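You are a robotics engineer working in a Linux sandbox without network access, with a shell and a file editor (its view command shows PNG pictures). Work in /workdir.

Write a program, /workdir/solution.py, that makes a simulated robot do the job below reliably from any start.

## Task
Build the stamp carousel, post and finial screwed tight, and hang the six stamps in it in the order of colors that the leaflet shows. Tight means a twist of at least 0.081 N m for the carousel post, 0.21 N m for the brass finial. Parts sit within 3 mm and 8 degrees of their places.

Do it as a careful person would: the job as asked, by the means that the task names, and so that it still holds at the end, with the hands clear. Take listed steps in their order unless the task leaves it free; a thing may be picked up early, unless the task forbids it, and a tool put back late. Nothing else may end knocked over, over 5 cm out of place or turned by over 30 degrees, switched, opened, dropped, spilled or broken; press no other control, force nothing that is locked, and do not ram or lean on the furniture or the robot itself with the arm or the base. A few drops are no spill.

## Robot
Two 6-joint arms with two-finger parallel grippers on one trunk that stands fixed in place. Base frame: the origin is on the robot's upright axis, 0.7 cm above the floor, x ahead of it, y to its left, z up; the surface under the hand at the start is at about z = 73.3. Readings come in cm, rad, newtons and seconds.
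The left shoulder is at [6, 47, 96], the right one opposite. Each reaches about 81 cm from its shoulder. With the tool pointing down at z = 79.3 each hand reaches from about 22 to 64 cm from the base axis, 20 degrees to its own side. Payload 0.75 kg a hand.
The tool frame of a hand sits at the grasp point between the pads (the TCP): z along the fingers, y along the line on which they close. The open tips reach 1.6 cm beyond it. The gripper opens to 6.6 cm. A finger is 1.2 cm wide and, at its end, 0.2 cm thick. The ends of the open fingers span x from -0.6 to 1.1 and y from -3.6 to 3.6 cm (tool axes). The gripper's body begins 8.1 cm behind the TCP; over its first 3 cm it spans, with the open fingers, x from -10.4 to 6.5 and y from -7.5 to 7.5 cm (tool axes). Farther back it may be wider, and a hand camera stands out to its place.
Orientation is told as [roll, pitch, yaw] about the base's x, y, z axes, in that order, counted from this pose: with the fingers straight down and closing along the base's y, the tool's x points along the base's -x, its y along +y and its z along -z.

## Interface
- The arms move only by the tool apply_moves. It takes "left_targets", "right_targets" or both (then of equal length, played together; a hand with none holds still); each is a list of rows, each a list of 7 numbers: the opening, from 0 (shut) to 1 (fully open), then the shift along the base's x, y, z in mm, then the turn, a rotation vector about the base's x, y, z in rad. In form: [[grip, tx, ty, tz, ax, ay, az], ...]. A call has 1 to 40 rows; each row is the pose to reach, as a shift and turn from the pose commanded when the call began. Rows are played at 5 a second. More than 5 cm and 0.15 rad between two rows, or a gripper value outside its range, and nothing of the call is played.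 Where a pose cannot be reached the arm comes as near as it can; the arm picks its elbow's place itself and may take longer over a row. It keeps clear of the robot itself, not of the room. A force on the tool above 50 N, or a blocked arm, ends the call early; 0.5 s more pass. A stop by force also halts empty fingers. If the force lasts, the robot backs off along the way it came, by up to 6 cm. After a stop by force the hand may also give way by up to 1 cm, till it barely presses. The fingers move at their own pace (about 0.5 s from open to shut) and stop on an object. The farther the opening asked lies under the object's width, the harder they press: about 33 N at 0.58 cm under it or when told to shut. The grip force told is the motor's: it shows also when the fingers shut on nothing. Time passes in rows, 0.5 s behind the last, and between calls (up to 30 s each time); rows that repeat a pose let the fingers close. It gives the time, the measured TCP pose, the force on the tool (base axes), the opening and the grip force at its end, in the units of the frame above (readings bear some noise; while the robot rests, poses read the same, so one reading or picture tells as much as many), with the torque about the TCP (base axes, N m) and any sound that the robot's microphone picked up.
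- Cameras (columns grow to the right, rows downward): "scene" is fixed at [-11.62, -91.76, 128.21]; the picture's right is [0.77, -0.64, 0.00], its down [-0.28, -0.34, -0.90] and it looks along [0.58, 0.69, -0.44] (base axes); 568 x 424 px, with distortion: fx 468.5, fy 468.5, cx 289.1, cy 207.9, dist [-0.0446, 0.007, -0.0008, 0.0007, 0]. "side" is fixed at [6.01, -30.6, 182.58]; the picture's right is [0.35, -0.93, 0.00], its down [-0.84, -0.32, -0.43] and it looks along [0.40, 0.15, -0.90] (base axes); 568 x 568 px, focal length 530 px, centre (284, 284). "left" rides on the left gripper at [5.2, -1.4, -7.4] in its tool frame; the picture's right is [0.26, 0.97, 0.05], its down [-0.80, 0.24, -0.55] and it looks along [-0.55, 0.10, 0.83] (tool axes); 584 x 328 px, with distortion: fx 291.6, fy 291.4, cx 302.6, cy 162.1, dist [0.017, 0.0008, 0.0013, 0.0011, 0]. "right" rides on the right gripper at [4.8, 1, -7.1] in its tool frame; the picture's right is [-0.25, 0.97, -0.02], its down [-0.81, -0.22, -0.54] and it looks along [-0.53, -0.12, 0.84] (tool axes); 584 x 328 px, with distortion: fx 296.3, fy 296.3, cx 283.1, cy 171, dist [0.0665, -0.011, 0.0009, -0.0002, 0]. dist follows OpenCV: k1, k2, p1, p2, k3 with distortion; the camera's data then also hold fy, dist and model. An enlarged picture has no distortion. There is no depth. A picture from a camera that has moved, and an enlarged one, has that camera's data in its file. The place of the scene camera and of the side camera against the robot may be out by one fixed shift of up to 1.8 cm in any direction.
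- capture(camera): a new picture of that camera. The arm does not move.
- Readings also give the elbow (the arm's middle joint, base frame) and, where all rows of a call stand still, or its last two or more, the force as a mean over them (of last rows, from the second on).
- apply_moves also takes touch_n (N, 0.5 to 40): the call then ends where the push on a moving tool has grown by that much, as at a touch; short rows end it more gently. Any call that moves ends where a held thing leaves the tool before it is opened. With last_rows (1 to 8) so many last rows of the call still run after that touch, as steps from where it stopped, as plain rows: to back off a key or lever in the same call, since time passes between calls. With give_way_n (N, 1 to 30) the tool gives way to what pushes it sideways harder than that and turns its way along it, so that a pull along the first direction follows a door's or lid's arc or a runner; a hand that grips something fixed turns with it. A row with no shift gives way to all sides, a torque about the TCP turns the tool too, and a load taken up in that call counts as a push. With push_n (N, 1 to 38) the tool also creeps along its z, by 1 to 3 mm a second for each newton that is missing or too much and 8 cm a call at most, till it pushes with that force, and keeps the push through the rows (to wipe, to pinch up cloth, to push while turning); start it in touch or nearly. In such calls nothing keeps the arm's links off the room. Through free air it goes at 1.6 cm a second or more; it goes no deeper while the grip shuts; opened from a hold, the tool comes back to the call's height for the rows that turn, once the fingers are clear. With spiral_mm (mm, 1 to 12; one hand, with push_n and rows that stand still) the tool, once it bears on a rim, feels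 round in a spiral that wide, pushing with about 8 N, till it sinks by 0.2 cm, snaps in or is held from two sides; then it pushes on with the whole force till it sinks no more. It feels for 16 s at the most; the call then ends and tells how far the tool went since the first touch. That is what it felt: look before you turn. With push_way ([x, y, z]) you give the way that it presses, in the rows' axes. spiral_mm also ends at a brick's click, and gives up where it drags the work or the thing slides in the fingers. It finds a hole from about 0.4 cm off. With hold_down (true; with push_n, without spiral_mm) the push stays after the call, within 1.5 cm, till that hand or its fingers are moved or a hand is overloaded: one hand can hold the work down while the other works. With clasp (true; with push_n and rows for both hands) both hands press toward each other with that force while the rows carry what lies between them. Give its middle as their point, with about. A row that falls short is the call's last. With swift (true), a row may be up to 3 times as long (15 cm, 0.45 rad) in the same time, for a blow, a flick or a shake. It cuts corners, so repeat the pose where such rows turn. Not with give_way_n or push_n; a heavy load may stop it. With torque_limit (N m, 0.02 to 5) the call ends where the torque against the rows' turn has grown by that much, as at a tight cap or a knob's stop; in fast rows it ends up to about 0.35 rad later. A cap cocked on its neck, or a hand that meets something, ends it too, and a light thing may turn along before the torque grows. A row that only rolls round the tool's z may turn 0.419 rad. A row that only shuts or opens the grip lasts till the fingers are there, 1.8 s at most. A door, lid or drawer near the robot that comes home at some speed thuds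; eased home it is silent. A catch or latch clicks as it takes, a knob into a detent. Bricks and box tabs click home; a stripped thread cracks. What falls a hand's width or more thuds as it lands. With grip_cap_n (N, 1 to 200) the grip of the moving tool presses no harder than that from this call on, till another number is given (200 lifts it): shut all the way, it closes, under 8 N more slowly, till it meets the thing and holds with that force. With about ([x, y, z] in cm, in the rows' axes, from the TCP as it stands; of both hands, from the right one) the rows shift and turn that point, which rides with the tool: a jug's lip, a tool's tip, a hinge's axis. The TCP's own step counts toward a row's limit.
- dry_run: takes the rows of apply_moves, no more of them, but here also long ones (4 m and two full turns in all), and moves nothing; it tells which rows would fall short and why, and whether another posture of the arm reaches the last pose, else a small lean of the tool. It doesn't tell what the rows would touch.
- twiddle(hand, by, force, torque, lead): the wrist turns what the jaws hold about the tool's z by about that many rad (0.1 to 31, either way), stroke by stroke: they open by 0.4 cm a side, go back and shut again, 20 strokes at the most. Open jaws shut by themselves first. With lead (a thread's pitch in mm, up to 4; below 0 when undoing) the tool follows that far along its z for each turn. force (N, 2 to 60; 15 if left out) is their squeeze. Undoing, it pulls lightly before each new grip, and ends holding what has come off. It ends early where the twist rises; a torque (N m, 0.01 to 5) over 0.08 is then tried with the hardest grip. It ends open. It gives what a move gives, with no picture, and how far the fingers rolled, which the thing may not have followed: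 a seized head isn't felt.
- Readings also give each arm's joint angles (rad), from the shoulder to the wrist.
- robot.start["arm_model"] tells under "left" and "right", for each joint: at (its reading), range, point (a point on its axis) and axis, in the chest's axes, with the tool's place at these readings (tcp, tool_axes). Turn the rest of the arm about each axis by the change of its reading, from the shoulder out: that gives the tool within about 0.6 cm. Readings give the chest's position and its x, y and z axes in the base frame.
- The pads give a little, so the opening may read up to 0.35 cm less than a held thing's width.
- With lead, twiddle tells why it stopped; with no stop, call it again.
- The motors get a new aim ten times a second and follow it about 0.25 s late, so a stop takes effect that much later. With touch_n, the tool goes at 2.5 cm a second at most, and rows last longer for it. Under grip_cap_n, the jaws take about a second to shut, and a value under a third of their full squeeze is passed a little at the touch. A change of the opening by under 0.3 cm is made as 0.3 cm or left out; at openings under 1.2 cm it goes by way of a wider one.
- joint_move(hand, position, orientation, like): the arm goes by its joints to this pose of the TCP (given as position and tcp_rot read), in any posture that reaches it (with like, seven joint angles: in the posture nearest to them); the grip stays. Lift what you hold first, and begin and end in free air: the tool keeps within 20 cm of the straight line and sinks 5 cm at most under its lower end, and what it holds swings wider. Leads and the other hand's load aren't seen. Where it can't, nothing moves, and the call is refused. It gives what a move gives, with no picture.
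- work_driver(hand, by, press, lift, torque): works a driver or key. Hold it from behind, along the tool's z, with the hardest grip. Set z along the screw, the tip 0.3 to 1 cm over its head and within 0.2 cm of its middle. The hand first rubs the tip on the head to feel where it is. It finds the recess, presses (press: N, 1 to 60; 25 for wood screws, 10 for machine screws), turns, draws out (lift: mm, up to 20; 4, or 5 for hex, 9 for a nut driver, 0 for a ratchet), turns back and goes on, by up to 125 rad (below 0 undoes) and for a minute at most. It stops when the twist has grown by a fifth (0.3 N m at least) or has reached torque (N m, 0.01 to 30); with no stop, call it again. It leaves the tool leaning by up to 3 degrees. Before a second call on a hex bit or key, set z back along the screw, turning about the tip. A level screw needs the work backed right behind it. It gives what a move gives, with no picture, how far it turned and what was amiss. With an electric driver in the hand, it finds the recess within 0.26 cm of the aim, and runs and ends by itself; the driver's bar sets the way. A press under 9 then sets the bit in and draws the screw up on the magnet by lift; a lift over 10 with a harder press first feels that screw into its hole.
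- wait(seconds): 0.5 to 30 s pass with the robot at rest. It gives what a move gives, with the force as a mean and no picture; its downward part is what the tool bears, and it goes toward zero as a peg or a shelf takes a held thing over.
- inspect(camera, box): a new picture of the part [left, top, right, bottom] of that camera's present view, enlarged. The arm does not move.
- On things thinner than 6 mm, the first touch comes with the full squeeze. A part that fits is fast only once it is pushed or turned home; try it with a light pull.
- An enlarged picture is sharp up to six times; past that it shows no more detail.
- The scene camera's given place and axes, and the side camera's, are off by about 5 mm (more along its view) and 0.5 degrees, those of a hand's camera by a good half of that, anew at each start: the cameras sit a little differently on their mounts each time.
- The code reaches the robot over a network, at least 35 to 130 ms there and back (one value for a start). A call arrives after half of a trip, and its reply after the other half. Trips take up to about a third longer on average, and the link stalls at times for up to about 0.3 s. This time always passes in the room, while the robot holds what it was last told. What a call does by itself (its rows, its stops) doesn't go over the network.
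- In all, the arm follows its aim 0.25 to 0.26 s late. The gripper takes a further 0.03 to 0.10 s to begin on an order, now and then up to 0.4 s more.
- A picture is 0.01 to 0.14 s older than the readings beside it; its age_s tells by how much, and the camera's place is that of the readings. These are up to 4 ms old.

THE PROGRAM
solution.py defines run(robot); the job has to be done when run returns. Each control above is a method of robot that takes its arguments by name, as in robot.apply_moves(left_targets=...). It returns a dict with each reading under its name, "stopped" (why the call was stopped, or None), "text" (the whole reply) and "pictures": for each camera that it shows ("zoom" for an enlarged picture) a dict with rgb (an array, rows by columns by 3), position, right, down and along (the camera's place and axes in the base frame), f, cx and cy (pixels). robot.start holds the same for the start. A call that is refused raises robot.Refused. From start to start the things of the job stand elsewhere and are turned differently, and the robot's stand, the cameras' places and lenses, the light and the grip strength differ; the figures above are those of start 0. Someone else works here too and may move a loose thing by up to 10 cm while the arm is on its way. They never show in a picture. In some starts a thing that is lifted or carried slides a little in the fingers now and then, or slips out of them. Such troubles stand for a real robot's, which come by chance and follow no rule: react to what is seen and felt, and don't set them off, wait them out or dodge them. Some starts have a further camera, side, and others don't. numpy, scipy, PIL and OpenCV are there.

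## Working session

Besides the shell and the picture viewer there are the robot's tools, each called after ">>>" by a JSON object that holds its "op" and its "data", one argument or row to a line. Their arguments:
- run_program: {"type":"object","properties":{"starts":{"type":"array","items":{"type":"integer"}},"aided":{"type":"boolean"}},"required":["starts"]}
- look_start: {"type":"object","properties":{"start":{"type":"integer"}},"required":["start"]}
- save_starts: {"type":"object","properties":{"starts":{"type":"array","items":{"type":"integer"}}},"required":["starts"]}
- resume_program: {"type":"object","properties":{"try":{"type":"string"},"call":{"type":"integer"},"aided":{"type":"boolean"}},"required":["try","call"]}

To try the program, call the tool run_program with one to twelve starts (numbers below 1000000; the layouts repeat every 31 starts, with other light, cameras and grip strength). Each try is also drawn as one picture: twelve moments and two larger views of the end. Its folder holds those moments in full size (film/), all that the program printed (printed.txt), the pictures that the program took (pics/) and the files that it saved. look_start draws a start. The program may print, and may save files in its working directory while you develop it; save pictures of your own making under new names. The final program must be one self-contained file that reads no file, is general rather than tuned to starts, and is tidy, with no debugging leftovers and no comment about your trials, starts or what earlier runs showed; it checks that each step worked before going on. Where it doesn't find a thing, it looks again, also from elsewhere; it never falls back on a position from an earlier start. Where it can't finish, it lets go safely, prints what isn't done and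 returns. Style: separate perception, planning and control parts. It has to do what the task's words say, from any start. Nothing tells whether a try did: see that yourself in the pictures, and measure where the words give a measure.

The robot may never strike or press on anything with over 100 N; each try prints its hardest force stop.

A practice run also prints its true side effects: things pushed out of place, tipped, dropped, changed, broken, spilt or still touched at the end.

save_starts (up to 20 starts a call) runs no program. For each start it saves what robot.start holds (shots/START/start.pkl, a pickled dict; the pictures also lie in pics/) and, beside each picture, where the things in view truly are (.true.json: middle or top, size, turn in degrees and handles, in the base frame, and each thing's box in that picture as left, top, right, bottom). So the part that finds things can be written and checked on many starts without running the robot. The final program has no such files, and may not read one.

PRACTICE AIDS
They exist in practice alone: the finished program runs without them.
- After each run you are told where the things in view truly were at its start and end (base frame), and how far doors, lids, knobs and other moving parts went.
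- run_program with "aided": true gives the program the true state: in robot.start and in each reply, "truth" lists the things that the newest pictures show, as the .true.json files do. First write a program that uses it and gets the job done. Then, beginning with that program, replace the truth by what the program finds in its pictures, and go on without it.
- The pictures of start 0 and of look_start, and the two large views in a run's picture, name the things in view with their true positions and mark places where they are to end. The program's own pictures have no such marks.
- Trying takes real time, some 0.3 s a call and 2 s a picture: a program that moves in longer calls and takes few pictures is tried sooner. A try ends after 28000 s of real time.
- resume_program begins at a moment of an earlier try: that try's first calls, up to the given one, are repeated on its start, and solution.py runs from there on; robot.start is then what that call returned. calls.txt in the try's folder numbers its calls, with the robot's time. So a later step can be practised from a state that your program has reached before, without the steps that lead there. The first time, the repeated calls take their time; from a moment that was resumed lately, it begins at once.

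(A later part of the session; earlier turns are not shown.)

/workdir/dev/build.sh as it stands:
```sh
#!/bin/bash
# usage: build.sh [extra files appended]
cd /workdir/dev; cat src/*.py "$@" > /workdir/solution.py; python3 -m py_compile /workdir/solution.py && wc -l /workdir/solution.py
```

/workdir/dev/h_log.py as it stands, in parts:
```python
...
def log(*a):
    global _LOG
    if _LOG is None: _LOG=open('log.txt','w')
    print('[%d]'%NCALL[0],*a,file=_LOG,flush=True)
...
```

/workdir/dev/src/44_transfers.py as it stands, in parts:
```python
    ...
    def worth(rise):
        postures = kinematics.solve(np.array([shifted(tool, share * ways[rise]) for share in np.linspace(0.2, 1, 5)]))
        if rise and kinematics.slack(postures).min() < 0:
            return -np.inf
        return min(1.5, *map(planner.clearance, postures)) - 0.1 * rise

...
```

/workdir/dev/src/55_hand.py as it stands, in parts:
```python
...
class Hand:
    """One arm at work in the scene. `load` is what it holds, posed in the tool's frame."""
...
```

View /workdir/runs/062_start153/film.png

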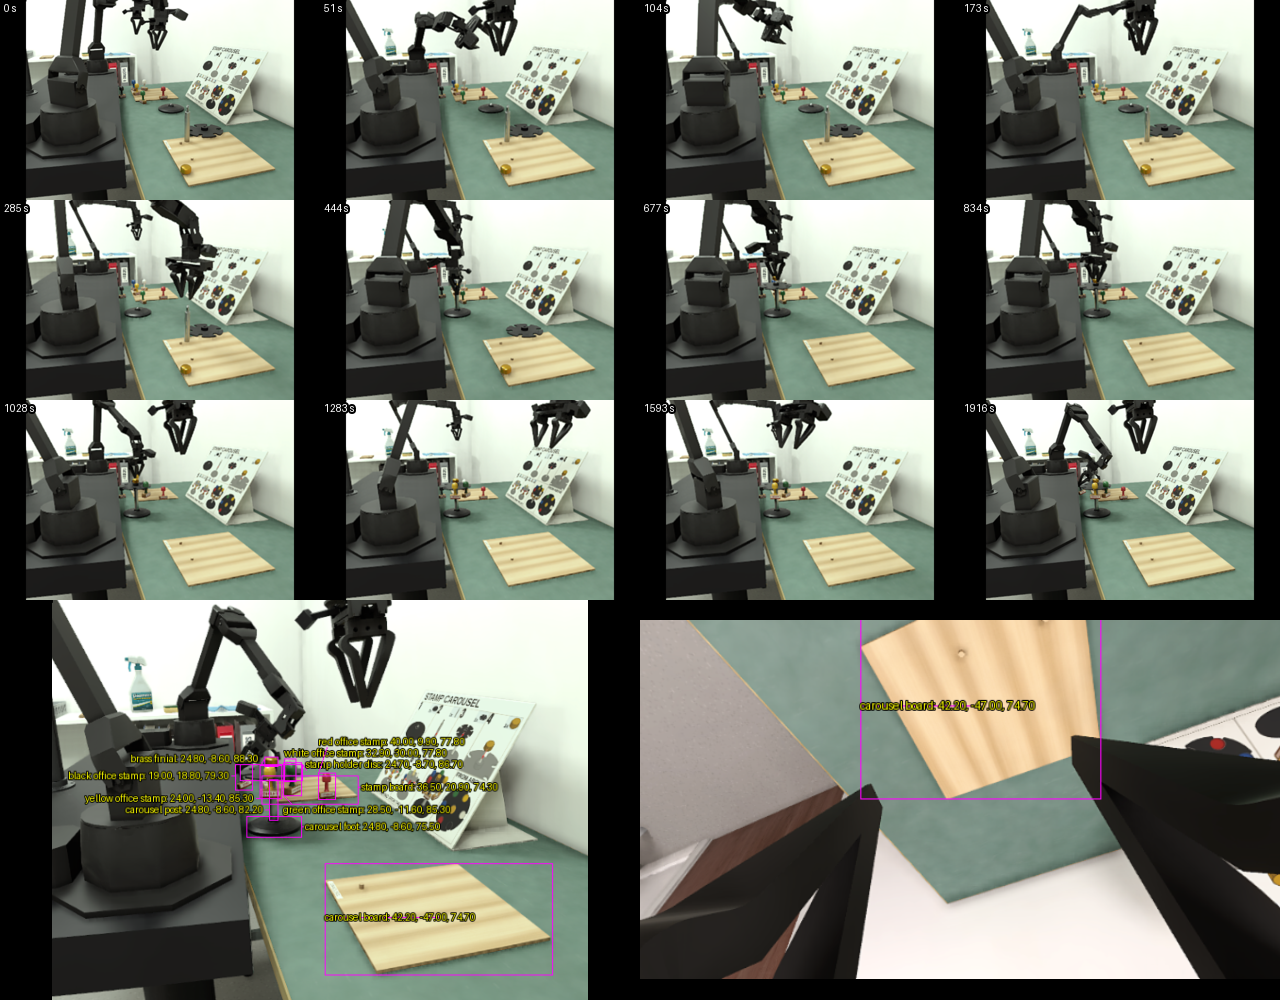

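View /workdir/view/s147.png

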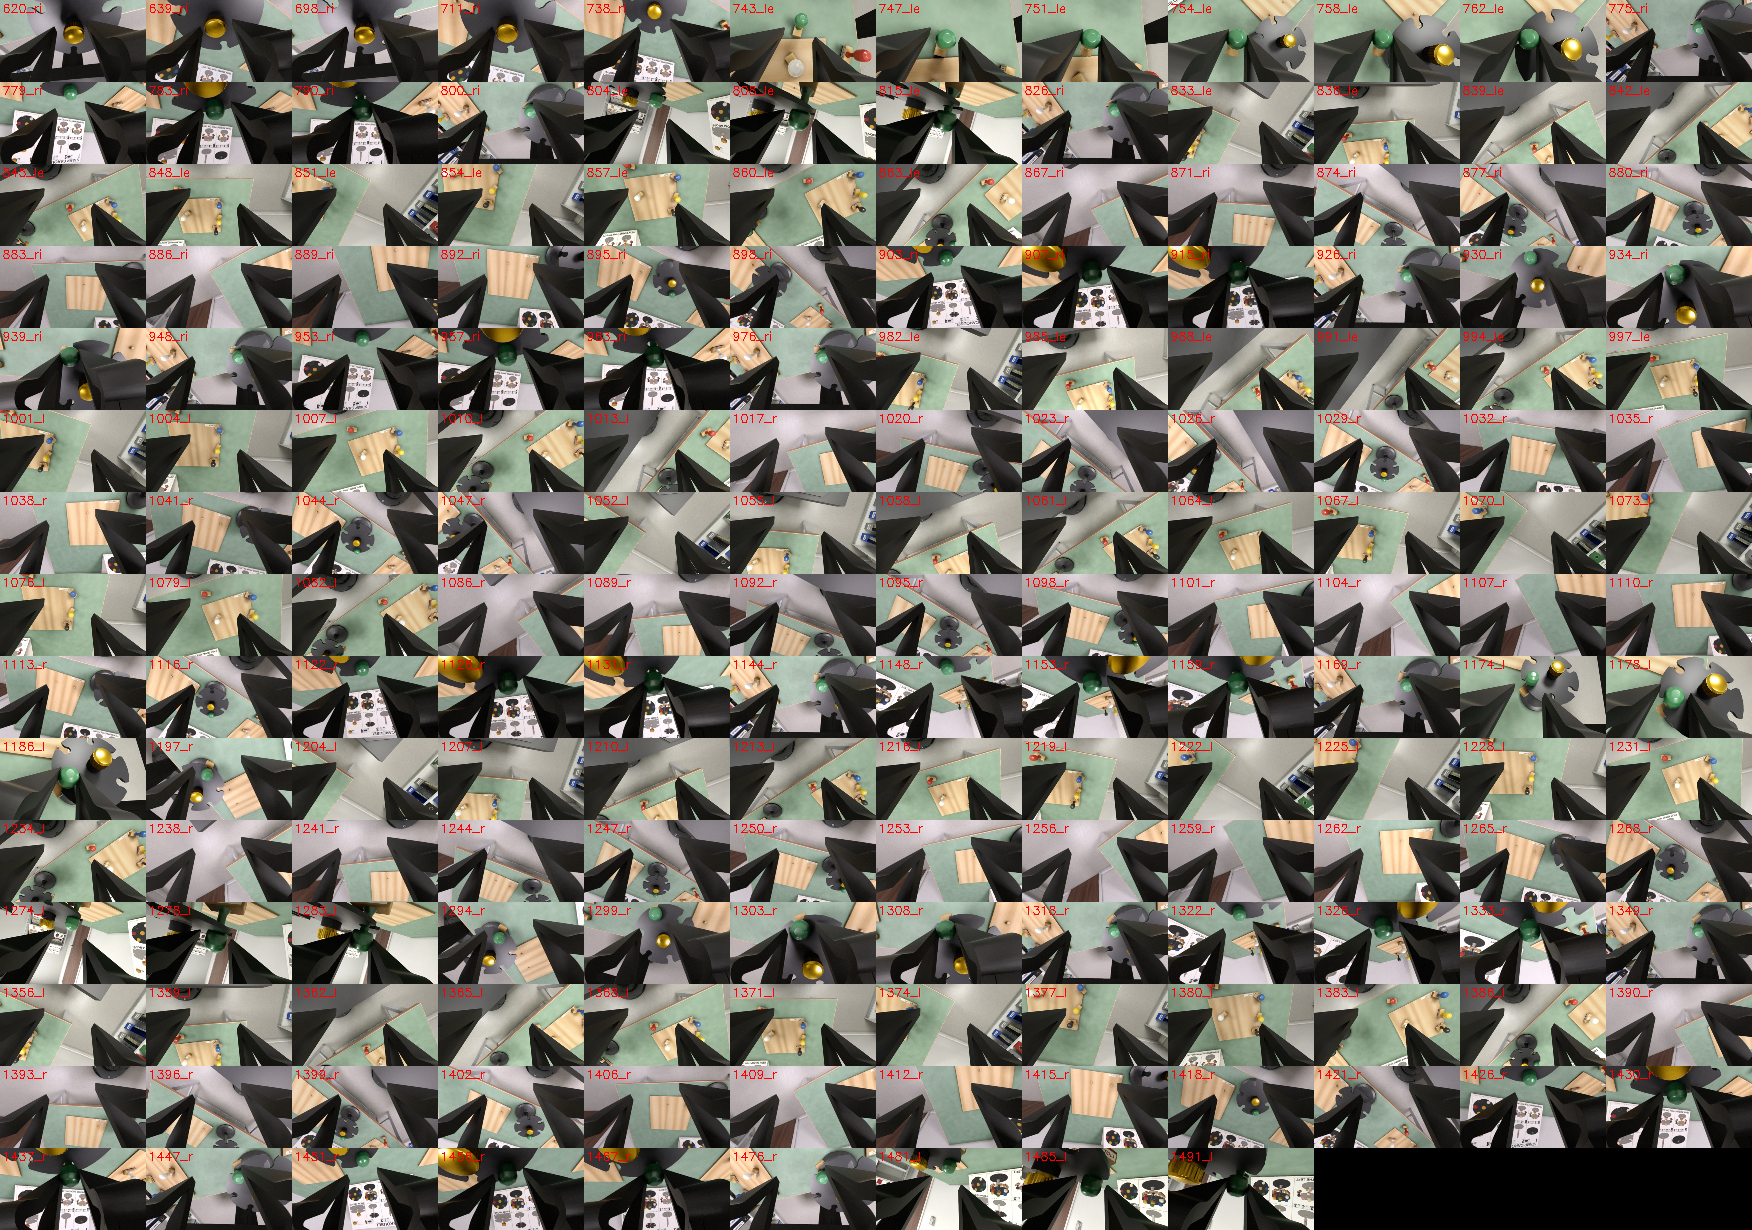

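```bash
cd /workdir/dev; cat > pick.py <<'E'
import sys,glob,cv2,numpy as np
d,out=sys.argv[1],sys.argv[2]
T=[]
for n in sys.argv[3:]:
    f=glob.glob('/workdir/runs/%s/pics/%03d_*.png'%(d,int(n)))[0]
    t=cv2.resize(cv2.imread(f),(584,328));cv2.putText(t,f.split('/')[-1][:-4],(2,16),0,.6,(0,0,255),2);T.append(t)
while len(T)%3:T.append(T[0]*0)
cv2.imwrite('/workdir/view/'+out,np.vstack([np.hstack(T[i:i+3]) for i in range(0,len(T),3)]))
E
python3 pick.py 062_start147 g147.png 743 751 758 775 800 1197; sed -n 745,792p ../solution.py; sed -n 986,996p ../solution.py; sed -n 1045,1122p ../solution.py; cat h2.py
```

```text
def freedom(level=0.0, height=0.0, tilt=0.0, yaw=0.0, size=0.0):
    """The spread of a fit."""
    return np.array([level, level, height, tilt, tilt, yaw, size])


def straightened(thing):
    return thing.at(turned(thing.pose, turn_onto(thing.pose[:3, 2], UP), thing.middle))


def look_alikes(thing):
    """Other poses in which the thing has much the same outline, and how much more they are free to turn."""
    if thing.kind == "disc":
        return [(turned(thing.pose, yaw * thing.pose[:3, 2]), freedom(yaw=0.05)) for yaw in (-0.4, -0.2, 0.2, 0.4)]
    if thing.kind == "finial":
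        turns = [thing.pose[:3, :3] @ heading(k * np.pi / 4) * 0.5 for k in range(8)]
        return [(turned(thing.pose, turn, thing.middle), freedom(tilt=0.15)) for turn in turns]
    return []


def refit(guess, views, spread, others, axes=np.eye(3), mishaps=()):
    """A fit near the guess; or, if clearly better, one of a look-alike, a wider search or a pose after a mishap."""
    def fit_from(pose, spread, shares=Fit.SHARES):
        return Fit(guess.at(pose), views, spread, others, axes).solve(shares)

    def winner(rivals, margin):
        rival = max([fit, *rivals], key=lambda own: own.evidence)
        return rival if rival.quality > max(fit.quality + margin, 0.4) and rival.seen > 0.15 else fit

    fit = fit_from(guess.pose, spread)
    if fit.quality < 0.6:
        fit = winner([fit_from(guess.pose, 3 * spread, (*Fit.SHARES, 0.015))]
                     + [fit_from(pose, spread) for pose in mishaps], 0.12)
    if fit.quality < 0.8 and spread[3:6].any():
        fit = winner([fit_from(pose, spread + more) for pose, more in look_alikes(fit.thing)],
                     0.12 if len(views) > 1 else 0.17)
    return fit


# ======================================================================================
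# Perception: the leaflet
# ======================================================================================

USUAL_COLOURS = {"red": (180, 55, 50), "yellow": (220, 190, 70), "green": (60, 125, 80), "blue": (55, 85, 160),
                 "white": (230, 230, 225), "black": (48, 48, 52)}




def block_turn(view, stamp, others):
    """By how much the long edges on the near side of an upright stamp's block are turned against its pose."""
    xs, ys = np.arange(-1.9, 1.9, 0.03), np.arange(-0.8, 0.8, 0.03) + 1.2 * np.sign(stamp.own(view.eye)[1])
    image, mask = laid_flat(view, stamp.points(box(xs, ys, [BLOCK_TOP])).reshape(len(xs), -1, 3), others)
    rise = np.gradient(image, axis=1) * mask[..., None]
    return np.radians(max(np.arange(-25, 25.5, 0.5),
                          key=lambda angle: np.sum(rotate(rise, -angle, order=1).sum(axis=0) ** 2) - abs(angle)))


    def measure(self, name, views, spread):
        """Fits a thing afresh near where it is thought to be."""
        fit = refit(self.things[name], views, spread, self.others(name))
        if not fit.convincing:
            raise Trouble(f"{fit.thing} is not where it was seen")
        return self.put(fit.thing)

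    def measure_carousel(self, views, level):
        if "disc" in self.mounted:
            return self.measure("disc", views, freedom(level, 0.5 * level, yaw=0.2 * level))
        return self.measure("foot", views, freedom(level, 0.3 * level))

    def turn_disc(self, angle):
        self.put(self.things["disc"].at(turned(self.things["disc"].pose, angle * UP)))

    def match_stamps(self, views, angles):
        """Turns the carousel by that one of some angles at which the hung stamps are seen best."""
        hung, centre = [self.things[name] for name in self.mounted if name in COLOURS], self.things["disc"].middle
        others = self.others(*COLOURS)

        def evidence(angle):
            stamps = [stamp.at(turned(stamp.pose, angle * UP, centre)) for stamp in hung]
            return sum(Fit(stamp, views, freedom(0.15, 0.1), others, count=70).solve().evidence
                       for stamp in stamps if knob_colour(stamp, views, others) == stamp.name) - 0.1 * bool(angle)

        self.turn_disc(max(angles, key=evidence))

    def follow_turn(self, view, angle):
        """Finds the carousel again after it was turned by roughly this angle."""
        self.turn_disc(angle)
        self.measure_carousel([view], 0.4)
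        self.match_stamps([view], 0.06 * np.arange(-12, 13))
        self.measure_carousel([view], 0.2)

    def stud_top(self, name):
        """The top of the thread that the post or the finial goes on."""
        if name == "post":
            return self.things["foot"].level(SHAPES["foot"].height)
        return self.things["disc"].level(SHAPES["post"].height - POST_SHOULDER)

    def seat(self, number):
        """The pose of a stamp that hangs in a seat of the disc, with its y axis outward. Seats count clockwise."""
        disc = self.things["disc"]
        angle = -number * np.pi / 3
        return upright(disc.points(SEAT_RADIUS * heading(angle) + (PLATE_TOP - KNOB_UNDERSIDE) * UP),
                       azimuth(disc.pose[:3, 0]) + angle - np.pi / 2)

    def seat_for(self, stamp, number):
        """That one of a seat's two poses which is nearer to a stamp's."""
        seat = self.seat(number)
        return turned(seat, np.pi * UP * (seat[:3, 0] @ stamp.pose[:3, 0] < 0))

    def slot_of(self, thing):
        """The number of the seat in whose slot a thing hangs; None if it is elsewhere."""
        gaps = [norm(thing.level(0) - self.seat(number)[:3, 3]) for number in range(6) if "disc" in self.mounted]
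        return int(np.argmin(gaps)) if min(gaps, default=np.inf) < 2.5 else None

    def sits_well(self, name, number):
        """Whether a stamp is well within what is allowed; most so outward, where the slot does not hold it."""
        stamp = self.things[name]
        seated = stamp.at(self.seat_for(stamp, number))
        offset = (stamp.level(KNOB_UNDERSIDE) - seated.level(KNOB_UNDERSIDE)) @ self.seat(number)[:3, :3]
        return (norm(offset[:2]) < 0.75 * ALLOWED_SHIFT and offset[1] < 0.48 * ALLOWED_SHIFT
                and abs(offset[2]) < ALLOWED_SHIFT
                and norm(rotation_vector(stamp.pose @ inverse(seated.pose))) < 0.75 * ALLOWED_TURN)

    def review(self, name, number, view):
        """Sees how a stamp sits in its seat; only if it sits well does it count as a part of the carousel."""
        self.measure_carousel([view], 0.4)
        stamp = self.take(name)
        seat = self.seat_for(stamp, number)
        stamp = stamp.at(shifted(seat, (stamp.level(0) - seat[:3, 3]) * [1, 1, 0]))
        self.put(stamp.at(turned(stamp.pose, block_turn(view, stamp, self.others()) * UP)))
        with contextlib.suppress(Trouble):
            self.measure(name, [view], freedom(0.15, 0.05))
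            if self.sits_well(name, number):
                self.mount(name)


def truthgap(t):
    x=TRUTH.get(LONG.get(t.name))
    return x and 'vsT %s Tyaw %d tilt %d'%(((t.middle-x['centre'])*10).round().astype(int),x['yaw'],x['tilt'])
def brief(*ns): return ' '.join('%s%s/%d/%d'%(n[:3],TRUTH[LONG[n]]['centre'],TRUTH[LONG[n]]['yaw'],TRUTH[LONG[n]]['tilt']) for n in ns if LONG[n] in TRUTH)
def hook(cls,name,after=None,before=None):
    f=getattr(cls,name)
    def g(*a,**k):
        b=before and before(*a,**k);r=f(*a,**k)
        if after: after(r,b,*a,**k)
        return r
    g.__name__=name;setattr(cls,name,g)
def _fit(r,b,f,*a):
    if f.count>100:
        log('   fit q%.2f s%.1f'%(f.quality,f.seen),show(f.thing),'d',((f.thing.middle-b)*10).round(1),truthgap(f.thing));f.views[-1].__dict__.setdefault('fits',[]).append(f.thing.at(f.thing.pose.copy()))
hook(Fit,'solve',_fit,lambda f,*a:f.thing.middle)
hook(Calibration,'solve',lambda r,b,c:log('cal',c.point,*[np.r_[np.degrees(e.values[:6]),e.values[6:9]*10].round(1) for e in c.errors]))
hook(Survey,'run',lambda r,b,s,*a,**k:log('SURVEY missing',r,'table %.1f s %s'%(s.scene.table,s.scene.scale),*['\n      %s %s'%(show(t),truthgap(t)) for t in s.scene.things.values()]))
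hook(Search,'accept',lambda r,b,s,fits,*a:log('   accept',len(r),fits and fits[0].thing.kind,np.array(sorted([f.evidence for f in fits])[::-1][:9])))
hook(Transfer,'first_hop',lambda h,b,*a:log('HOP',h.name,h.side,'tilt %d cost %.1f'%(180-np.degrees(lean(h.grasp)),h.cost),h.goal[:3,3],h.final))
hook(Hand,'go',lambda r,b,h,q:log('   go',h.arm.side,q,((h.arm.pose-h.arm.kinematics.forward(q))[:3,3]*10).round(1)))
hook(Hand,'move',lambda r,b,h,P,*a,**k:log('   move err',((h.arm.pose-P)[:3,3]*10).round(1),state(h.arm)))
hook(Hand,'look',lambda r,b,h,*a:h.load and log('   in hand',h.load.level(GRIPS[h.load.kind].height),np.degrees(h.load.pose[:3,2]).round(1),'w',h.arm.opening))
hook(Hand,'shut_on',lambda r,b,h,t,*a:log('   shut %.2f'%(h.arm.opening-GRIPS[t.kind].width*t.scale),state(h.arm)))
hook(Arm,'settle',lambda r,b,a,P,*x,**k:log('   settle',r,NCALL[0]-b,((a.pose-P)[:3,3]*10).round(1)),lambda *a,**k:NCALL[0])
hook(Arm,'bear',lambda r,b,a,F:log('   bear',F,'moved',((a.pose[:3,3]-b)*10).round(1),state(a)),lambda a,F:a.pose[:3,3])
TW=[]
hook(Arm,'twist',lambda r,b,a,n=1:(not TW or TW[-1][0]!=NCALL[0]) and TW.append((NCALL[0],'%d%s'%(r*100,'*'*(n>1)))))
def _tw(r,b,s,*a,**k): log('   turn',r,'moved',((s.arm.pose[:3,3]-b)*10).round(1),' '.join(x[1] for x in TW),s.arm.read('ft_force'),brief('foot',s.name));TW.clear()
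for _n in('_turn','_tighten'): hook(Screwing,_n,_tw,lambda s,*a,**k:s.arm.pose[:3,3])
hook(Screwing,'_look_at_both',lambda r,b,s,*a:log('   MOUTH',((s.hand.held.level(0)-s.scene.stud_top(s.name))*10).round(1),brief('foot',s.name)))
def _sits(r,b,s,name,number,*x):
    t=s.things[name];p=t.at(s.seat_for(t,number));S=s.seat(number);log('   SITS',r,((t.level(4.3)-p.level(4.3))@S[:3,:3]*10).round(1),np.degrees(rotation_vector(t.pose@inverse(p.pose))).round(1),trueseat(name,s.scale))
def trueseat(n,sc):
    if LONG[n] not in TRUTH: return ''
    d,t=TRUTH[LONG['disc']],TRUTH[LONG[n]];v=np.array(t['centre'])-d['centre'];a=np.degrees(azimuth(v));da=wrap(a-d['yaw'],60)
    return 'TRUE tan %.1f rad %.1f dz %.1f yaw %.0f tilt %d'%(-np.radians(da)*52,(norm(v[:2])-5.2*sc)*10,v[2],wrap(t['yaw']-(a-da)-90,180),t['tilt'])
hook(Scene,'sits_well',_sits)
def _ti(self,*a): Exception.__init__(self,*a);log('TROUBLE',*a)
Trouble.__init__=_ti
def _ck(job,step,*a):
    job.arms[0].link.call('wait',seconds=.5);log('STEP',job.steps[0][0],'cpu %d'%time.process_time());dump((job,TRUTH),'ck_%d.pkl'%NCALL[0])
hook(Job,'insist',None,_ck)
def _att(action,*a):
    try: action(*a)
    except Trouble as t: print('Trouble',t);return False
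    except Exception: log('Error',traceback.format_exc());print('ERR');return False
    return True
Job.attempt=staticmethod(_att)
def verdict(job):
    if not TRUTH or not job.scene: return ''
    job.arms[0].link.call('capture',camera='scene');sc=job.scene.scale;d=TRUTH[LONG['disc']];E=[];A=[]
    listing=[NAMES[t['name']] for t in CALLS[-1][3].get('truth',[]) if 'office' in t['name']]
    for n in listing:
        t=TRUTH[LONG[n]];v=np.array(t['centre'])-d['centre'];a=np.degrees(azimuth(v));da=wrap(a-d['yaw'],60);A.append(a)
        E.append([np.hypot(np.radians(da)*52,(norm(v[:2])-5.2*sc)*10),abs(wrap(t['yaw']-(a-da)-90,180)),t['tilt']])
    s='worst mm/yaw/tilt %s order %s'%(np.max(E,axis=0).round(1),(np.diff(A)%360/60).round().astype(int));log('VERDICT',s);return s
def run(robot):
    try:
        f=open('/workdir/dev/resume.txt').read().strip()
        if f:
            job,T=undump('/workdir/runs/'+f);TRUTH.update(T);l=job.arms[0].link;l.robot=robot;l.readings=robot.start;NCALL[0]=int(f[:-4].split('_')[-1])
        else: job=Job(robot)
        r=job.run();log('END',r);print('left:',r,verdict(job))
    except Exception: log(traceback.format_exc());print('ERR')
    dump(VIEWS,'views.pkl');dump(({a:b for a,b in robot.start.items() if a!='pictures'},CALLS),'calls.pkl')
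```

View /workdir/view/g147.png

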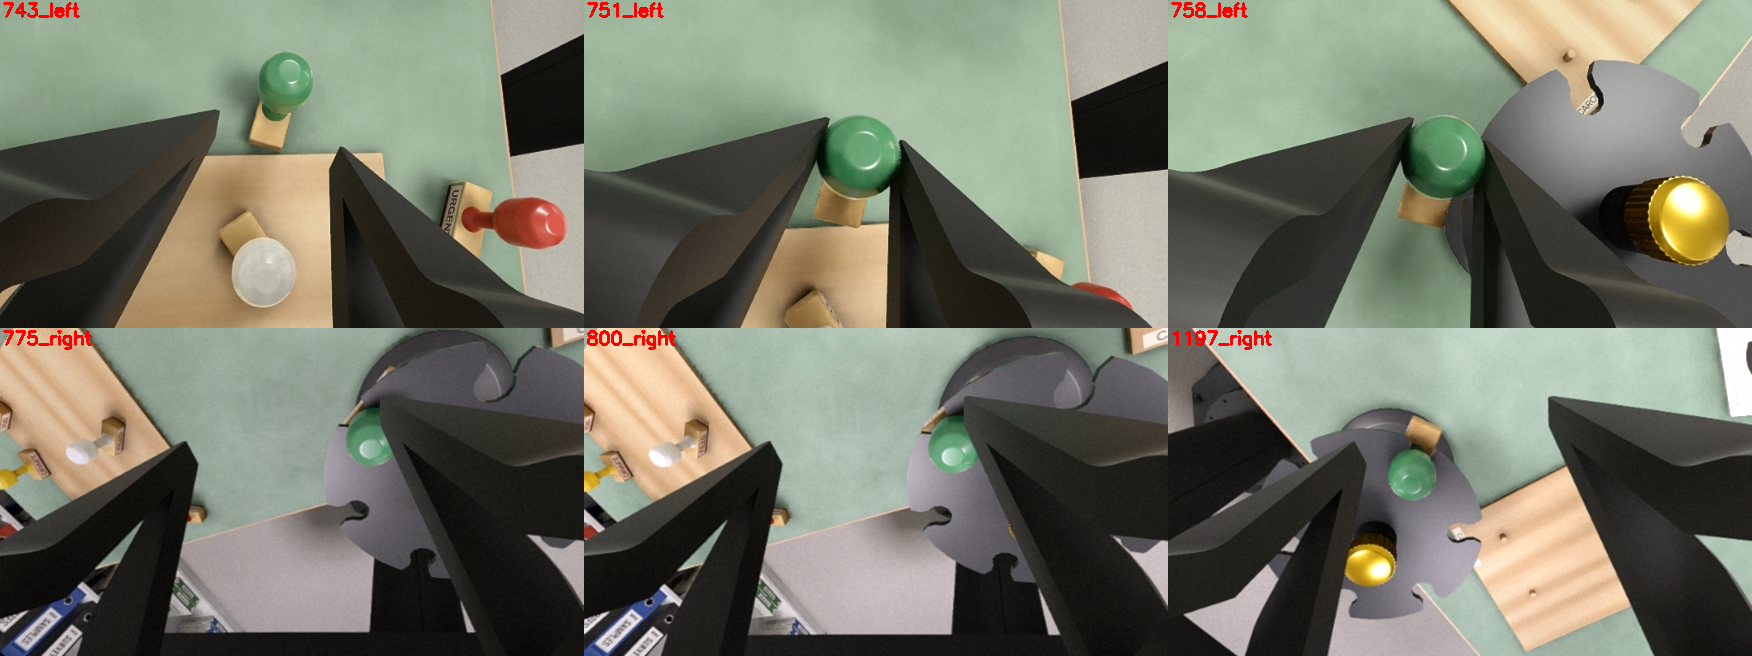

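```bash
cd /workdir/dev; cat resume.txt; ls -la ../runs/054_start85 ../runs/054_start91 2>/dev/null | head -40; ls -d ../runs/05[2-6]*; nproc; free -g | head -2; cat > h3.py <<'E'

def _lf(self, tools, worth):
    seen=[]
    def w(view):
        r=worth(view);seen.append(r);return r
    try: return _lf0(self, tools, w)
    finally: log('   LOOKFROM',self.arm.side,len(seen),np.sort(seen)[::-1][:3])
_lf0=Hand.look_from;Hand.look_from=_lf
_bt0=block_turn
def block_turn(*a):
    r=_bt0(*a);log('   block_turn %.1f'%np.degrees(r));return r
_bs0=building_site
def building_site(*a):
    r=_bs0(*a);log('SITE',r);return r
E
./build.sh h_log.py h2.py h3.py
```

```text
../runs/052_start116
../runs/052_start75
../runs/052_start76
../runs/052_start78
../runs/052_start79
../runs/052_start81
../runs/053_start100
../runs/053_start101
../runs/053_start102
../runs/053_start103
../runs/053_start104
../runs/053_start105
../runs/053_start106
../runs/053_start107
../runs/053_start108
../runs/053_start109
../runs/053_start110
../runs/053_start111
../runs/054_start103
../runs/054_start104
../runs/054_start82
../runs/054_start83
../runs/054_start84
../runs/054_start86
../runs/054_start88
../runs/054_start89
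../runs/055_start90
../runs/055_start91
../runs/055_start92
../runs/055_start93
../runs/055_start94
../runs/055_start95
../runs/056_start90
../runs/056_start91
../runs/056_start92
../runs/056_start93
../runs/056_start94
../runs/056_start95
2
               total        used        free      shared  buff/cache   available
Mem:               3           0           3           0           0           3
2748 /workdir/solution.py
```

>>> {"op": "run_program", "data": {
  "starts": [147,153,184,178],
  "aided": true
}}

```text
start 147: the program ran to its end; ended at 2261 s after 1588 calls; force stops 0; side effects: sc foot hangs over the edge; picture: runs/063_start147/film.png
truly, at the start (base frame, cm): carousel foot middle [52.6, -2.7, 75.1], turned -118.0 degrees; stamp holder disc middle [67.0, -38.0, 74.9], turned -25.0 degrees; red office stamp middle [40.7, 21.7, 76.9], turned -107.0 degrees; yellow office stamp middle [55.5, 42.0, 77.5], turned 161.0 degrees; green office stamp middle [53.4, 15.7, 76.9], turned -102.0 degrees; blue office stamp middle [46.2, 41.5, 77.5], turned -124.0 degrees; white office stamp middle [54.0, 24.1, 77.5], turned -52.0 degrees; black office stamp middle [62.7, 40.8, 77.5], turned -70.0 degrees; carousel post middle [50.0, -25.1, 80.5], turned -73.0 degrees; brass finial middle [69.6, -22.1, 75.1], turned 19.0 degrees; stamp board middle [56.6, 30.9, 73.8], turned -85.0 degrees; carousel board middle [58.6, -31.3, 74.3], turned -89.0 degrees
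truly, at the end (base frame, cm): carousel foot middle [42.1, -10.7, 75.1], turned -119.0 degrees; stamp holder disc middle [42.1, -10.6, 87.2], turned -52.0 degrees; red office stamp middle [40.1, -15.5, 85.8], turned 160.0 degrees; yellow office stamp middle [45.2, -14.7, 85.8], turned -137.0 degrees; green office stamp middle [47.3, -9.9, 85.8], turned -81.0 degrees; blue office stamp middle [44.0, -5.8, 85.8], turned -22.0 degrees; white office stamp middle [38.8, -6.5, 85.8], turned -143.0 degrees; black office stamp middle [36.9, -11.3, 85.8], turned -83.0 degrees; carousel post middle [42.1, -10.7, 82.3], turned -149.0 degrees; brass finial middle [42.1, -10.7, 89.0], turned 84.0 degrees; stamp board middle [56.7, 30.9, 73.8], turned -85.0 degrees; carousel board middle [58.7, -31.2, 74.3], turned -89.0 degrees
Trouble the right arm stopped: stopped in row 13 (right hand): the held thing left the tool; the commanded pose is now the measured one
Trouble no good grip on the red stamp was found
left: [] worst mm/yaw/tilt [1.2 5.  0. ] order [1 1 1 1 1]

start 153: the program ran to its end; ended at 1814 s after 1253 calls; force stops 1, the hardest at 50 N; side effects: none; picture: runs/063_start153/film.png
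truly, at the start (base frame, cm): carousel foot middle [40.2, -6.2, 75.5], turned 174.0 degrees; stamp holder disc middle [45.7, -31.9, 75.2], turned -127.0 degrees; white office stamp middle [32.9, 30.0, 77.8], turned -52.0 degrees; yellow office stamp middle [27.8, 20.4, 77.8], turned -147.0 degrees; green office stamp middle [29.2, 6.4, 77.2], turned -72.0 degrees; blue office stamp middle [26.8, 30.7, 77.8], turned -68.0 degrees; red office stamp middle [40.0, 9.9, 77.8], turned 6.0 degrees; black office stamp middle [19.5, 18.6, 77.2], turned -145.0 degrees; carousel post middle [37.3, -38.4, 80.5], turned -105.0 degrees; brass finial middle [32.1, -54.3, 75.5], turned 109.0 degrees; carousel leaflet middle [63.5, -7.3, 87.3], turned -86.0 degrees; stamp board middle [36.5, 20.9, 74.3], turned -88.0 degrees
truly, at the end (base frame, cm): carousel foot middle [25.2, -8.9, 75.5], turned 170.0 degrees; stamp holder disc middle [25.1, -8.9, 86.7], turned -96.0 degrees; white office stamp middle [20.7, -10.8, 85.3], turned 114.0 degrees; yellow office stamp middle [24.6, -13.6, 85.3], turned 174.0 degrees; green office stamp middle [29.0, -11.7, 85.3], turned -125.0 degrees; blue office stamp middle [29.5, -6.9, 85.3], turned -65.0 degrees; red office stamp middle [25.6, -4.1, 85.3], turned -6.0 degrees; black office stamp middle [21.2, -6.0, 85.3], turned 54.0 degrees; carousel post middle [25.2, -8.9, 82.2], turned -58.0 degrees; brass finial middle [25.2, -8.9, 88.3], turned 70.0 degrees; carousel board middle [42.3, -47.0, 74.7], turned -87.0 degrees; stamp board middle [36.5, 20.9, 74.3], turned -88.0 degrees
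Trouble the right arm stopped: stopped in row 10 (right hand): the held thing left the tool; the commanded pose is now the measured one
Trouble the left arm stopped: left hand out of reach, approached as far as the arm can
Trouble the left arm stopped: stopped in row 8 (left hand): the force on the tool passed its limit at 50 N (the readings are from after the stop); the commanded pose is now the measured one
left: [] worst mm/yaw/tilt [1.1 1.  0. ] order [1 1 1 1 1]

start 184: the program ran to its end; ended at 1550 s after 1185 calls; force stops 0; side effects: none; picture: runs/063_start184/film.png
truly, at the start (base frame, cm): carousel foot middle [40.2, -6.2, 75.5], turned 174.0 degrees; stamp holder disc middle [45.7, -31.9, 75.2], turned -127.0 degrees; white office stamp middle [32.9, 30.0, 77.8], turned -52.0 degrees; yellow office stamp middle [27.8, 20.4, 77.8], turned -147.0 degrees; green office stamp middle [29.2, 6.4, 77.2], turned -72.0 degrees; blue office stamp middle [26.8, 30.7, 77.8], turned -68.0 degrees; red office stamp middle [40.0, 9.9, 77.8], turned 6.0 degrees; black office stamp middle [19.5, 18.6, 77.2], turned -145.0 degrees; carousel post middle [37.3, -38.4, 80.5], turned -105.0 degrees; brass finial middle [32.1, -54.3, 75.5], turned 109.0 degrees; stamp board middle [36.5, 20.9, 74.3], turned -88.0 degrees; carousel leaflet middle [63.5, -7.3, 87.3], turned -86.0 degrees; carousel board middle [42.3, -47.0, 74.7], turned -87.0 degrees
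truly, at the end (base frame, cm): carousel foot middle [28.3, -8.8, 75.5], turned 137.0 degrees; stamp holder disc middle [28.3, -8.8, 86.7], turned -106.0 degrees; white office stamp middle [27.1, -13.4, 85.3], turned -15.0 degrees; yellow office stamp middle [31.7, -12.2, 85.3], turned -135.0 degrees; green office stamp middle [32.9, -7.6, 85.3], turned -75.0 degrees; blue office stamp middle [29.6, -4.2, 85.3], turned -16.0 degrees; red office stamp middle [25.0, -5.4, 85.3], turned 43.0 degrees; black office stamp middle [23.7, -10.0, 85.3], turned -76.0 degrees; carousel post middle [28.3, -8.8, 82.2], turned -75.0 degrees; brass finial middle [28.3, -8.8, 88.3], turned 27.0 degrees; carousel board middle [42.3, -47.0, 74.7], turned -87.0 degrees; stamp board middle [36.5, 20.9, 74.3], turned -88.0 degrees
left: [] worst mm/yaw/tilt [1.3 1.  0. ] order [1 1 1 1 1]

start 178: the program ran to its end; ended at 1840 s after 1262 calls; force stops 0; side effects: none; picture: runs/063_start178/film.png
truly, at the start (base frame, cm): carousel foot middle [52.6, -2.7, 75.1], turned -118.0 degrees; stamp holder disc middle [67.0, -38.0, 74.9], turned -25.0 degrees; red office stamp middle [40.7, 21.7, 76.9], turned -107.0 degrees; yellow office stamp middle [55.5, 42.0, 77.5], turned 161.0 degrees; green office stamp middle [53.4, 15.7, 76.9], turned -102.0 degrees; blue office stamp middle [46.2, 41.5, 77.5], turned -124.0 degrees; white office stamp middle [54.0, 24.1, 77.5], turned -52.0 degrees; black office stamp middle [62.7, 40.8, 77.5], turned -70.0 degrees; carousel post middle [50.0, -25.1, 80.5], turned -73.0 degrees; brass finial middle [69.6, -22.1, 75.1], turned 19.0 degrees; stamp board middle [56.6, 30.9, 73.8], turned -85.0 degrees
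truly, at the end (base frame, cm): carousel foot middle [45.9, -11.6, 75.1], turned 82.0 degrees; stamp holder disc middle [45.9, -11.6, 87.2], turned -162.0 degrees; red office stamp middle [46.9, -6.5, 85.8], turned -12.0 degrees; yellow office stamp middle [42.0, -8.1, 85.8], turned 48.0 degrees; green office stamp middle [41.0, -13.2, 85.8], turned 110.0 degrees; blue office stamp middle [44.8, -16.7, 85.8], turned -9.0 degrees; white office stamp middle [49.7, -15.0, 85.8], turned 47.0 degrees; black office stamp middle [50.8, -9.9, 85.8], turned -70.0 degrees; carousel post middle [45.9, -11.6, 82.3], turned -62.0 degrees; brass finial middle [45.9, -11.6, 89.0], turned -10.0 degrees; stamp board middle [56.6, 30.9, 73.8], turned -85.0 degrees; carousel board middle [58.7, -31.2, 74.3], turned -89.0 degrees
Trouble no good grip on the green stamp was found
left: [] worst mm/yaw/tilt [1. 3. 0.] order [1 1 1 1 1]
```

```bash
cd /workdir; cp dev/final_053.py solution.py
```

```text
(no output)
```

```bash
cd /workdir/runs; ls -la 063_start147 | head -30; for s in 147 178; do echo == $s; grep -E "STEP|HOP|TROUBLE|SITE|SURVEY|SITS|block_turn|LOOKFROM" 063_start$s/log.txt | cut -c1-150 | sed 's/  */ /g' | awk '/STEP hang/{h=1} /STEP try/{h=0} h||/SITE|TROUBLE/' | grep -v "LOOKFROM [a-z]* [0-9]* \[1\.[0-9 ]* 1\.[0-9 ]* 1\." | head -80; done
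```

```text
total 284548
drwxr-xr-x   4 agent agent      4096 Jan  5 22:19 .
drwxr-xr-x 253 agent agent     12288 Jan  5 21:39 ..
-rw-r--r--   1 agent agent   4811042 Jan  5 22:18 calls.pkl
-rw-r--r--   1 agent agent     36063 Jan  1  1970 calls.txt
-rw-r--r--   1 agent agent      4224 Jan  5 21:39 ck_1.pkl
-rw-r--r--   1 agent agent  14053388 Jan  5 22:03 ck_1021.pkl
-rw-r--r--   1 agent agent  14054532 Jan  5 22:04 ck_1062.pkl
-rw-r--r--   1 agent agent  14054385 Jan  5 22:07 ck_1145.pkl
-rw-r--r--   1 agent agent  14056496 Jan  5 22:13 ck_1427.pkl
-rw-r--r--   1 agent agent  14054956 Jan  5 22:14 ck_1461.pkl
-rw-r--r--   1 agent agent  14054337 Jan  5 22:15 ck_1498.pkl
-rw-r--r--   1 agent agent  14055017 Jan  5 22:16 ck_1536.pkl
-rw-r--r--   1 agent agent  14054695 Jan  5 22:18 ck_1564.pkl
-rw-r--r--   1 agent agent  13475170 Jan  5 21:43 ck_166.pkl
-rw-r--r--   1 agent agent  14052044 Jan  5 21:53 ck_640.pkl
-rw-r--r--   1 agent agent  14052367 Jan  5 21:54 ck_672.pkl
-rw-r--r--   1 agent agent      5359 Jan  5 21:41 ck_70.pkl
drwxr-xr-x   2 agent agent      4096 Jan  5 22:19 film
-rw-r--r--   1 agent agent   1439756 Jan  1  1970 film.png
-rw-r--r--   1 agent agent    113344 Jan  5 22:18 log.txt
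drwxr-xr-x   2 agent agent     20480 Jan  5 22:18 pics
-rw-r--r--   1 agent agent       243 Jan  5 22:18 printed.txt
-rw-r--r--   1 agent agent    138869 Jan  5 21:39 solution.py
-rw-r--r--   1 agent agent 130720476 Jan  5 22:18 views.pkl
== 147
[140] SITE [ 46. -10.2 73.66]
[198] TROUBLE the right arm stopped: stopped in row 13 (right hand): the held thing left the tool; the commanded pose is now the measured one
[1021] STEP hang the green stamp cpu 140
[1021] HOP green left tilt 56 cost 7.0 [ 47.61 -10.05 82.73] True
[1061] LOOKFROM right 81 [6.36 4.63 4.54]
[1061] block_turn 0.0
[1061] SITS True [0.6 0.5 0.1] [0. 0. 0.] TRUE tan 0.1 rad -0.1 dz -1.4 yaw 1 tilt 0
[1062] STEP hang the yellow stamp cpu 142
[1062] HOP yellow left tilt 11 cost 10.0 [49.6 11.4 73.61] False
[1087] HOP yellow left tilt 11 cost 9.8 [49.6 11.4 73.61] False
[1110] HOP yellow right tilt 56 cost 6.6 [ 45.83 -14.87 82.76] True
[1144] LOOKFROM right 112 [4.16 3.73 3.55]
[1144] block_turn 4.5
[1144] SITS True [ 0.4 -0.1 -0.3] [0. 0. 4.5] TRUE tan -0.5 rad 0.1 dz -1.4 yaw 5 tilt 0
[1145] STEP hang the red stamp cpu 169
[1145] HOP red left tilt 11 cost 9.5 [49.6 4.2 73.61] False
[1169] HOP red left tilt 22 cost 9.5 [49.6 4.2 73.61] False
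[1192] HOP red left tilt 22 cost 9.5 [49.6 4.2 73.61] False
[1216] HOP red left tilt 11 cost 10.3 [49.6 4.2 73.61] False
[1238] HOP red left tilt 11 cost 10.3 [49.6 4.2 73.61] False
[1262] HOP red left tilt 22 cost 10.6 [49.6 4.2 73.61] False
[1285] TROUBLE no good grip on the red stamp was found
[1357] SURVEY missing [] table 73.5 s 0.9952864789934447 
[1357] HOP red left tilt 22 cost 11.0 [48.4 11.4 73.49] False
[1382] HOP red right tilt 44 cost 6.3 [ 40.5 -15.64 82.56] True
[1426] LOOKFROM right 126 [3.86 3.46 2.3 ]
[1426] block_turn 2.0
[1426] SITS True [0. 0.9 0.4] [0. 0. 2.] TRUE tan 0.2 rad 0.8 dz -1.4 yaw 2 tilt 0
[1427] STEP hang the black stamp cpu 195
[1427] HOP black left tilt 33 cost 1.8 [ 37.26 -11.67 82.7 ] True
[1460] LOOKFROM right 112 [4.84 4.18 4.11]
[1460] block_turn -1.0
[1460] SITS True [0.5 0. 0.3] [ 0. 0. -1.] TRUE tan 0.2 rad 0.9 dz -1.4 yaw -1 tilt 0
[1461] STEP hang the white stamp cpu 197
[1461] HOP white left tilt 22 cost 1.3 [39.17 -6.75 82.68] True
[1497] LOOKFROM right 124 [4.27 4.06 3.67]
[1497] block_turn 0.0
[1497] SITS True [-0.2 0.6 0.4] [0. 0. 0.] TRUE tan -1.2 rad 0.7 dz -1.4 yaw -1 tilt 0
[1498] STEP hang the blue stamp cpu 199
[1498] HOP blue left tilt 33 cost 3.1 [44.37 -5.94 82.73] True
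[1535] LOOKFROM left 8 [1.89 0.36 0.3 ]
[1535] block_turn 1.0
[1535] SITS True [-0.3 -0.2 -0. ] [0. 0. 1.] TRUE tan 0.2 rad 0.8 dz -1.4 yaw 0 tilt 0
[1581] TROUBLE the left arm has no good place to look from
== 178
[140] SITE [ 46. -10.2 73.65]
[626] STEP hang the green stamp cpu 32
[626] HOP green left tilt 22 cost 11.2 [50.8 4.2 73.65] False
[652] HOP green left tilt 22 cost 11.0 [50.8 4.2 73.65] False
[678] HOP green left tilt 22 cost 11.4 [50.8 4.2 73.65] False
[704] HOP green left tilt 33 cost 12.1 [50.8 4.2 73.65] False
[730] HOP green left tilt 11 cost 12.2 [50.8 4.2 73.65] False
[755] HOP green left tilt 11 cost 12.3 [50.8 4.2 73.65] False
[779] TROUBLE no good grip on the green stamp was found
[852] SURVEY missing [] table 73.6 s 0.9976923873340683 
[852] TROUBLE there is no way to take the green stamp to its place
[883] HOP green left tilt 45 cost 7.2 [ 40.97 -13.56 82.7 ] True
[919] LOOKFROM right 128 [5.11 4.99 4.87]
[919] block_turn 1.0
[919] SITS True [-0.1 0.8 0.2] [0. 0. 1.] TRUE tan -1.0 rad 0.4 dz -1.4 yaw 1 tilt 0
[920] STEP hang the yellow stamp cpu 96
[920] HOP yellow left tilt 33 cost 2.0 [41.39 -8.44 82.65] True
[954] LOOKFROM right 112 [4.85 4.37 4.31]
[954] block_turn 0.0
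[954] SITS True [0. 0.6 0.5] [0. 0. 0.] TRUE tan -0.1 rad 0.6 dz -1.4 yaw -0 tilt 0
[955] STEP hang the red stamp cpu 98
[955] HOP red left tilt 33 cost 2.2 [46.14 -6.11 82.66] True
[993] LOOKFROM left 7 [1.72 0.34 0.26]
[993] block_turn 0.0
[993] SITS True [ 0. 0.1 -0.1] [0. 0. 0.] TRUE tan 0.4 rad 0.4 dz -1.4 yaw -1 tilt 0
[994] STEP hang the black stamp cpu 99
[994] HOP black left tilt 45 cost 4.6 [50.56 -8.93 82.64] True
[1027] LOOKFROM right 48 [2.19 1.32 0.49]
[1027] block_turn 2.0
[1027] SITS True [0.3 0. 0.1] [0. 0. 2.] TRUE tan -0.5 rad -0.5 dz -1.4 yaw 2 tilt 0
[1028] STEP hang the white stamp cpu 103
[1028] HOP white left tilt 22 cost 10.5 [50.8 4.2 73.62] False
[1053] HOP white left tilt 22 cost 10.7 [50.8 4.2 73.62] False
[1078] HOP white right tilt 56 cost 7.1 [ 50.2 -14.36 82.74] True
[1115] LOOKFROM right 108 [2.21 2.05 1.88]
[1115] block_turn -6.0
[1115] SITS False [0.2 1. 0.2] [ 0. 0. -6.] TRUE tan -0.6 rad 0.6 dz -1.4 yaw -5 tilt 0
[1147] LOOKFROM right 108 [2.46 1.55 1.51]
[1147] block_turn -1.0
[1147] SITS True [-0.2 0.2 0.2] [ 0. 0. -1.] TRUE tan -0.4 rad -0.0 dz -1.4 yaw -1 tilt 0
[1148] STEP hang the blue stamp cpu 117
[1148] HOP blue left tilt 22 cost 9.5 [50.8 4.2 73.62] False
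[1175] HOP blue right tilt 56 cost 5.5 [ 45.3 -17.28 82.72] True
[1211] block_turn 3.0
[1211] SITS True [-0.5 0.7 0.1] [0. 0. 3.] TRUE tan 0.0 rad -0.1 dz -1.4 yaw 3 tilt 0
[1245] TROUBLE the left arm has no good place to look from
```

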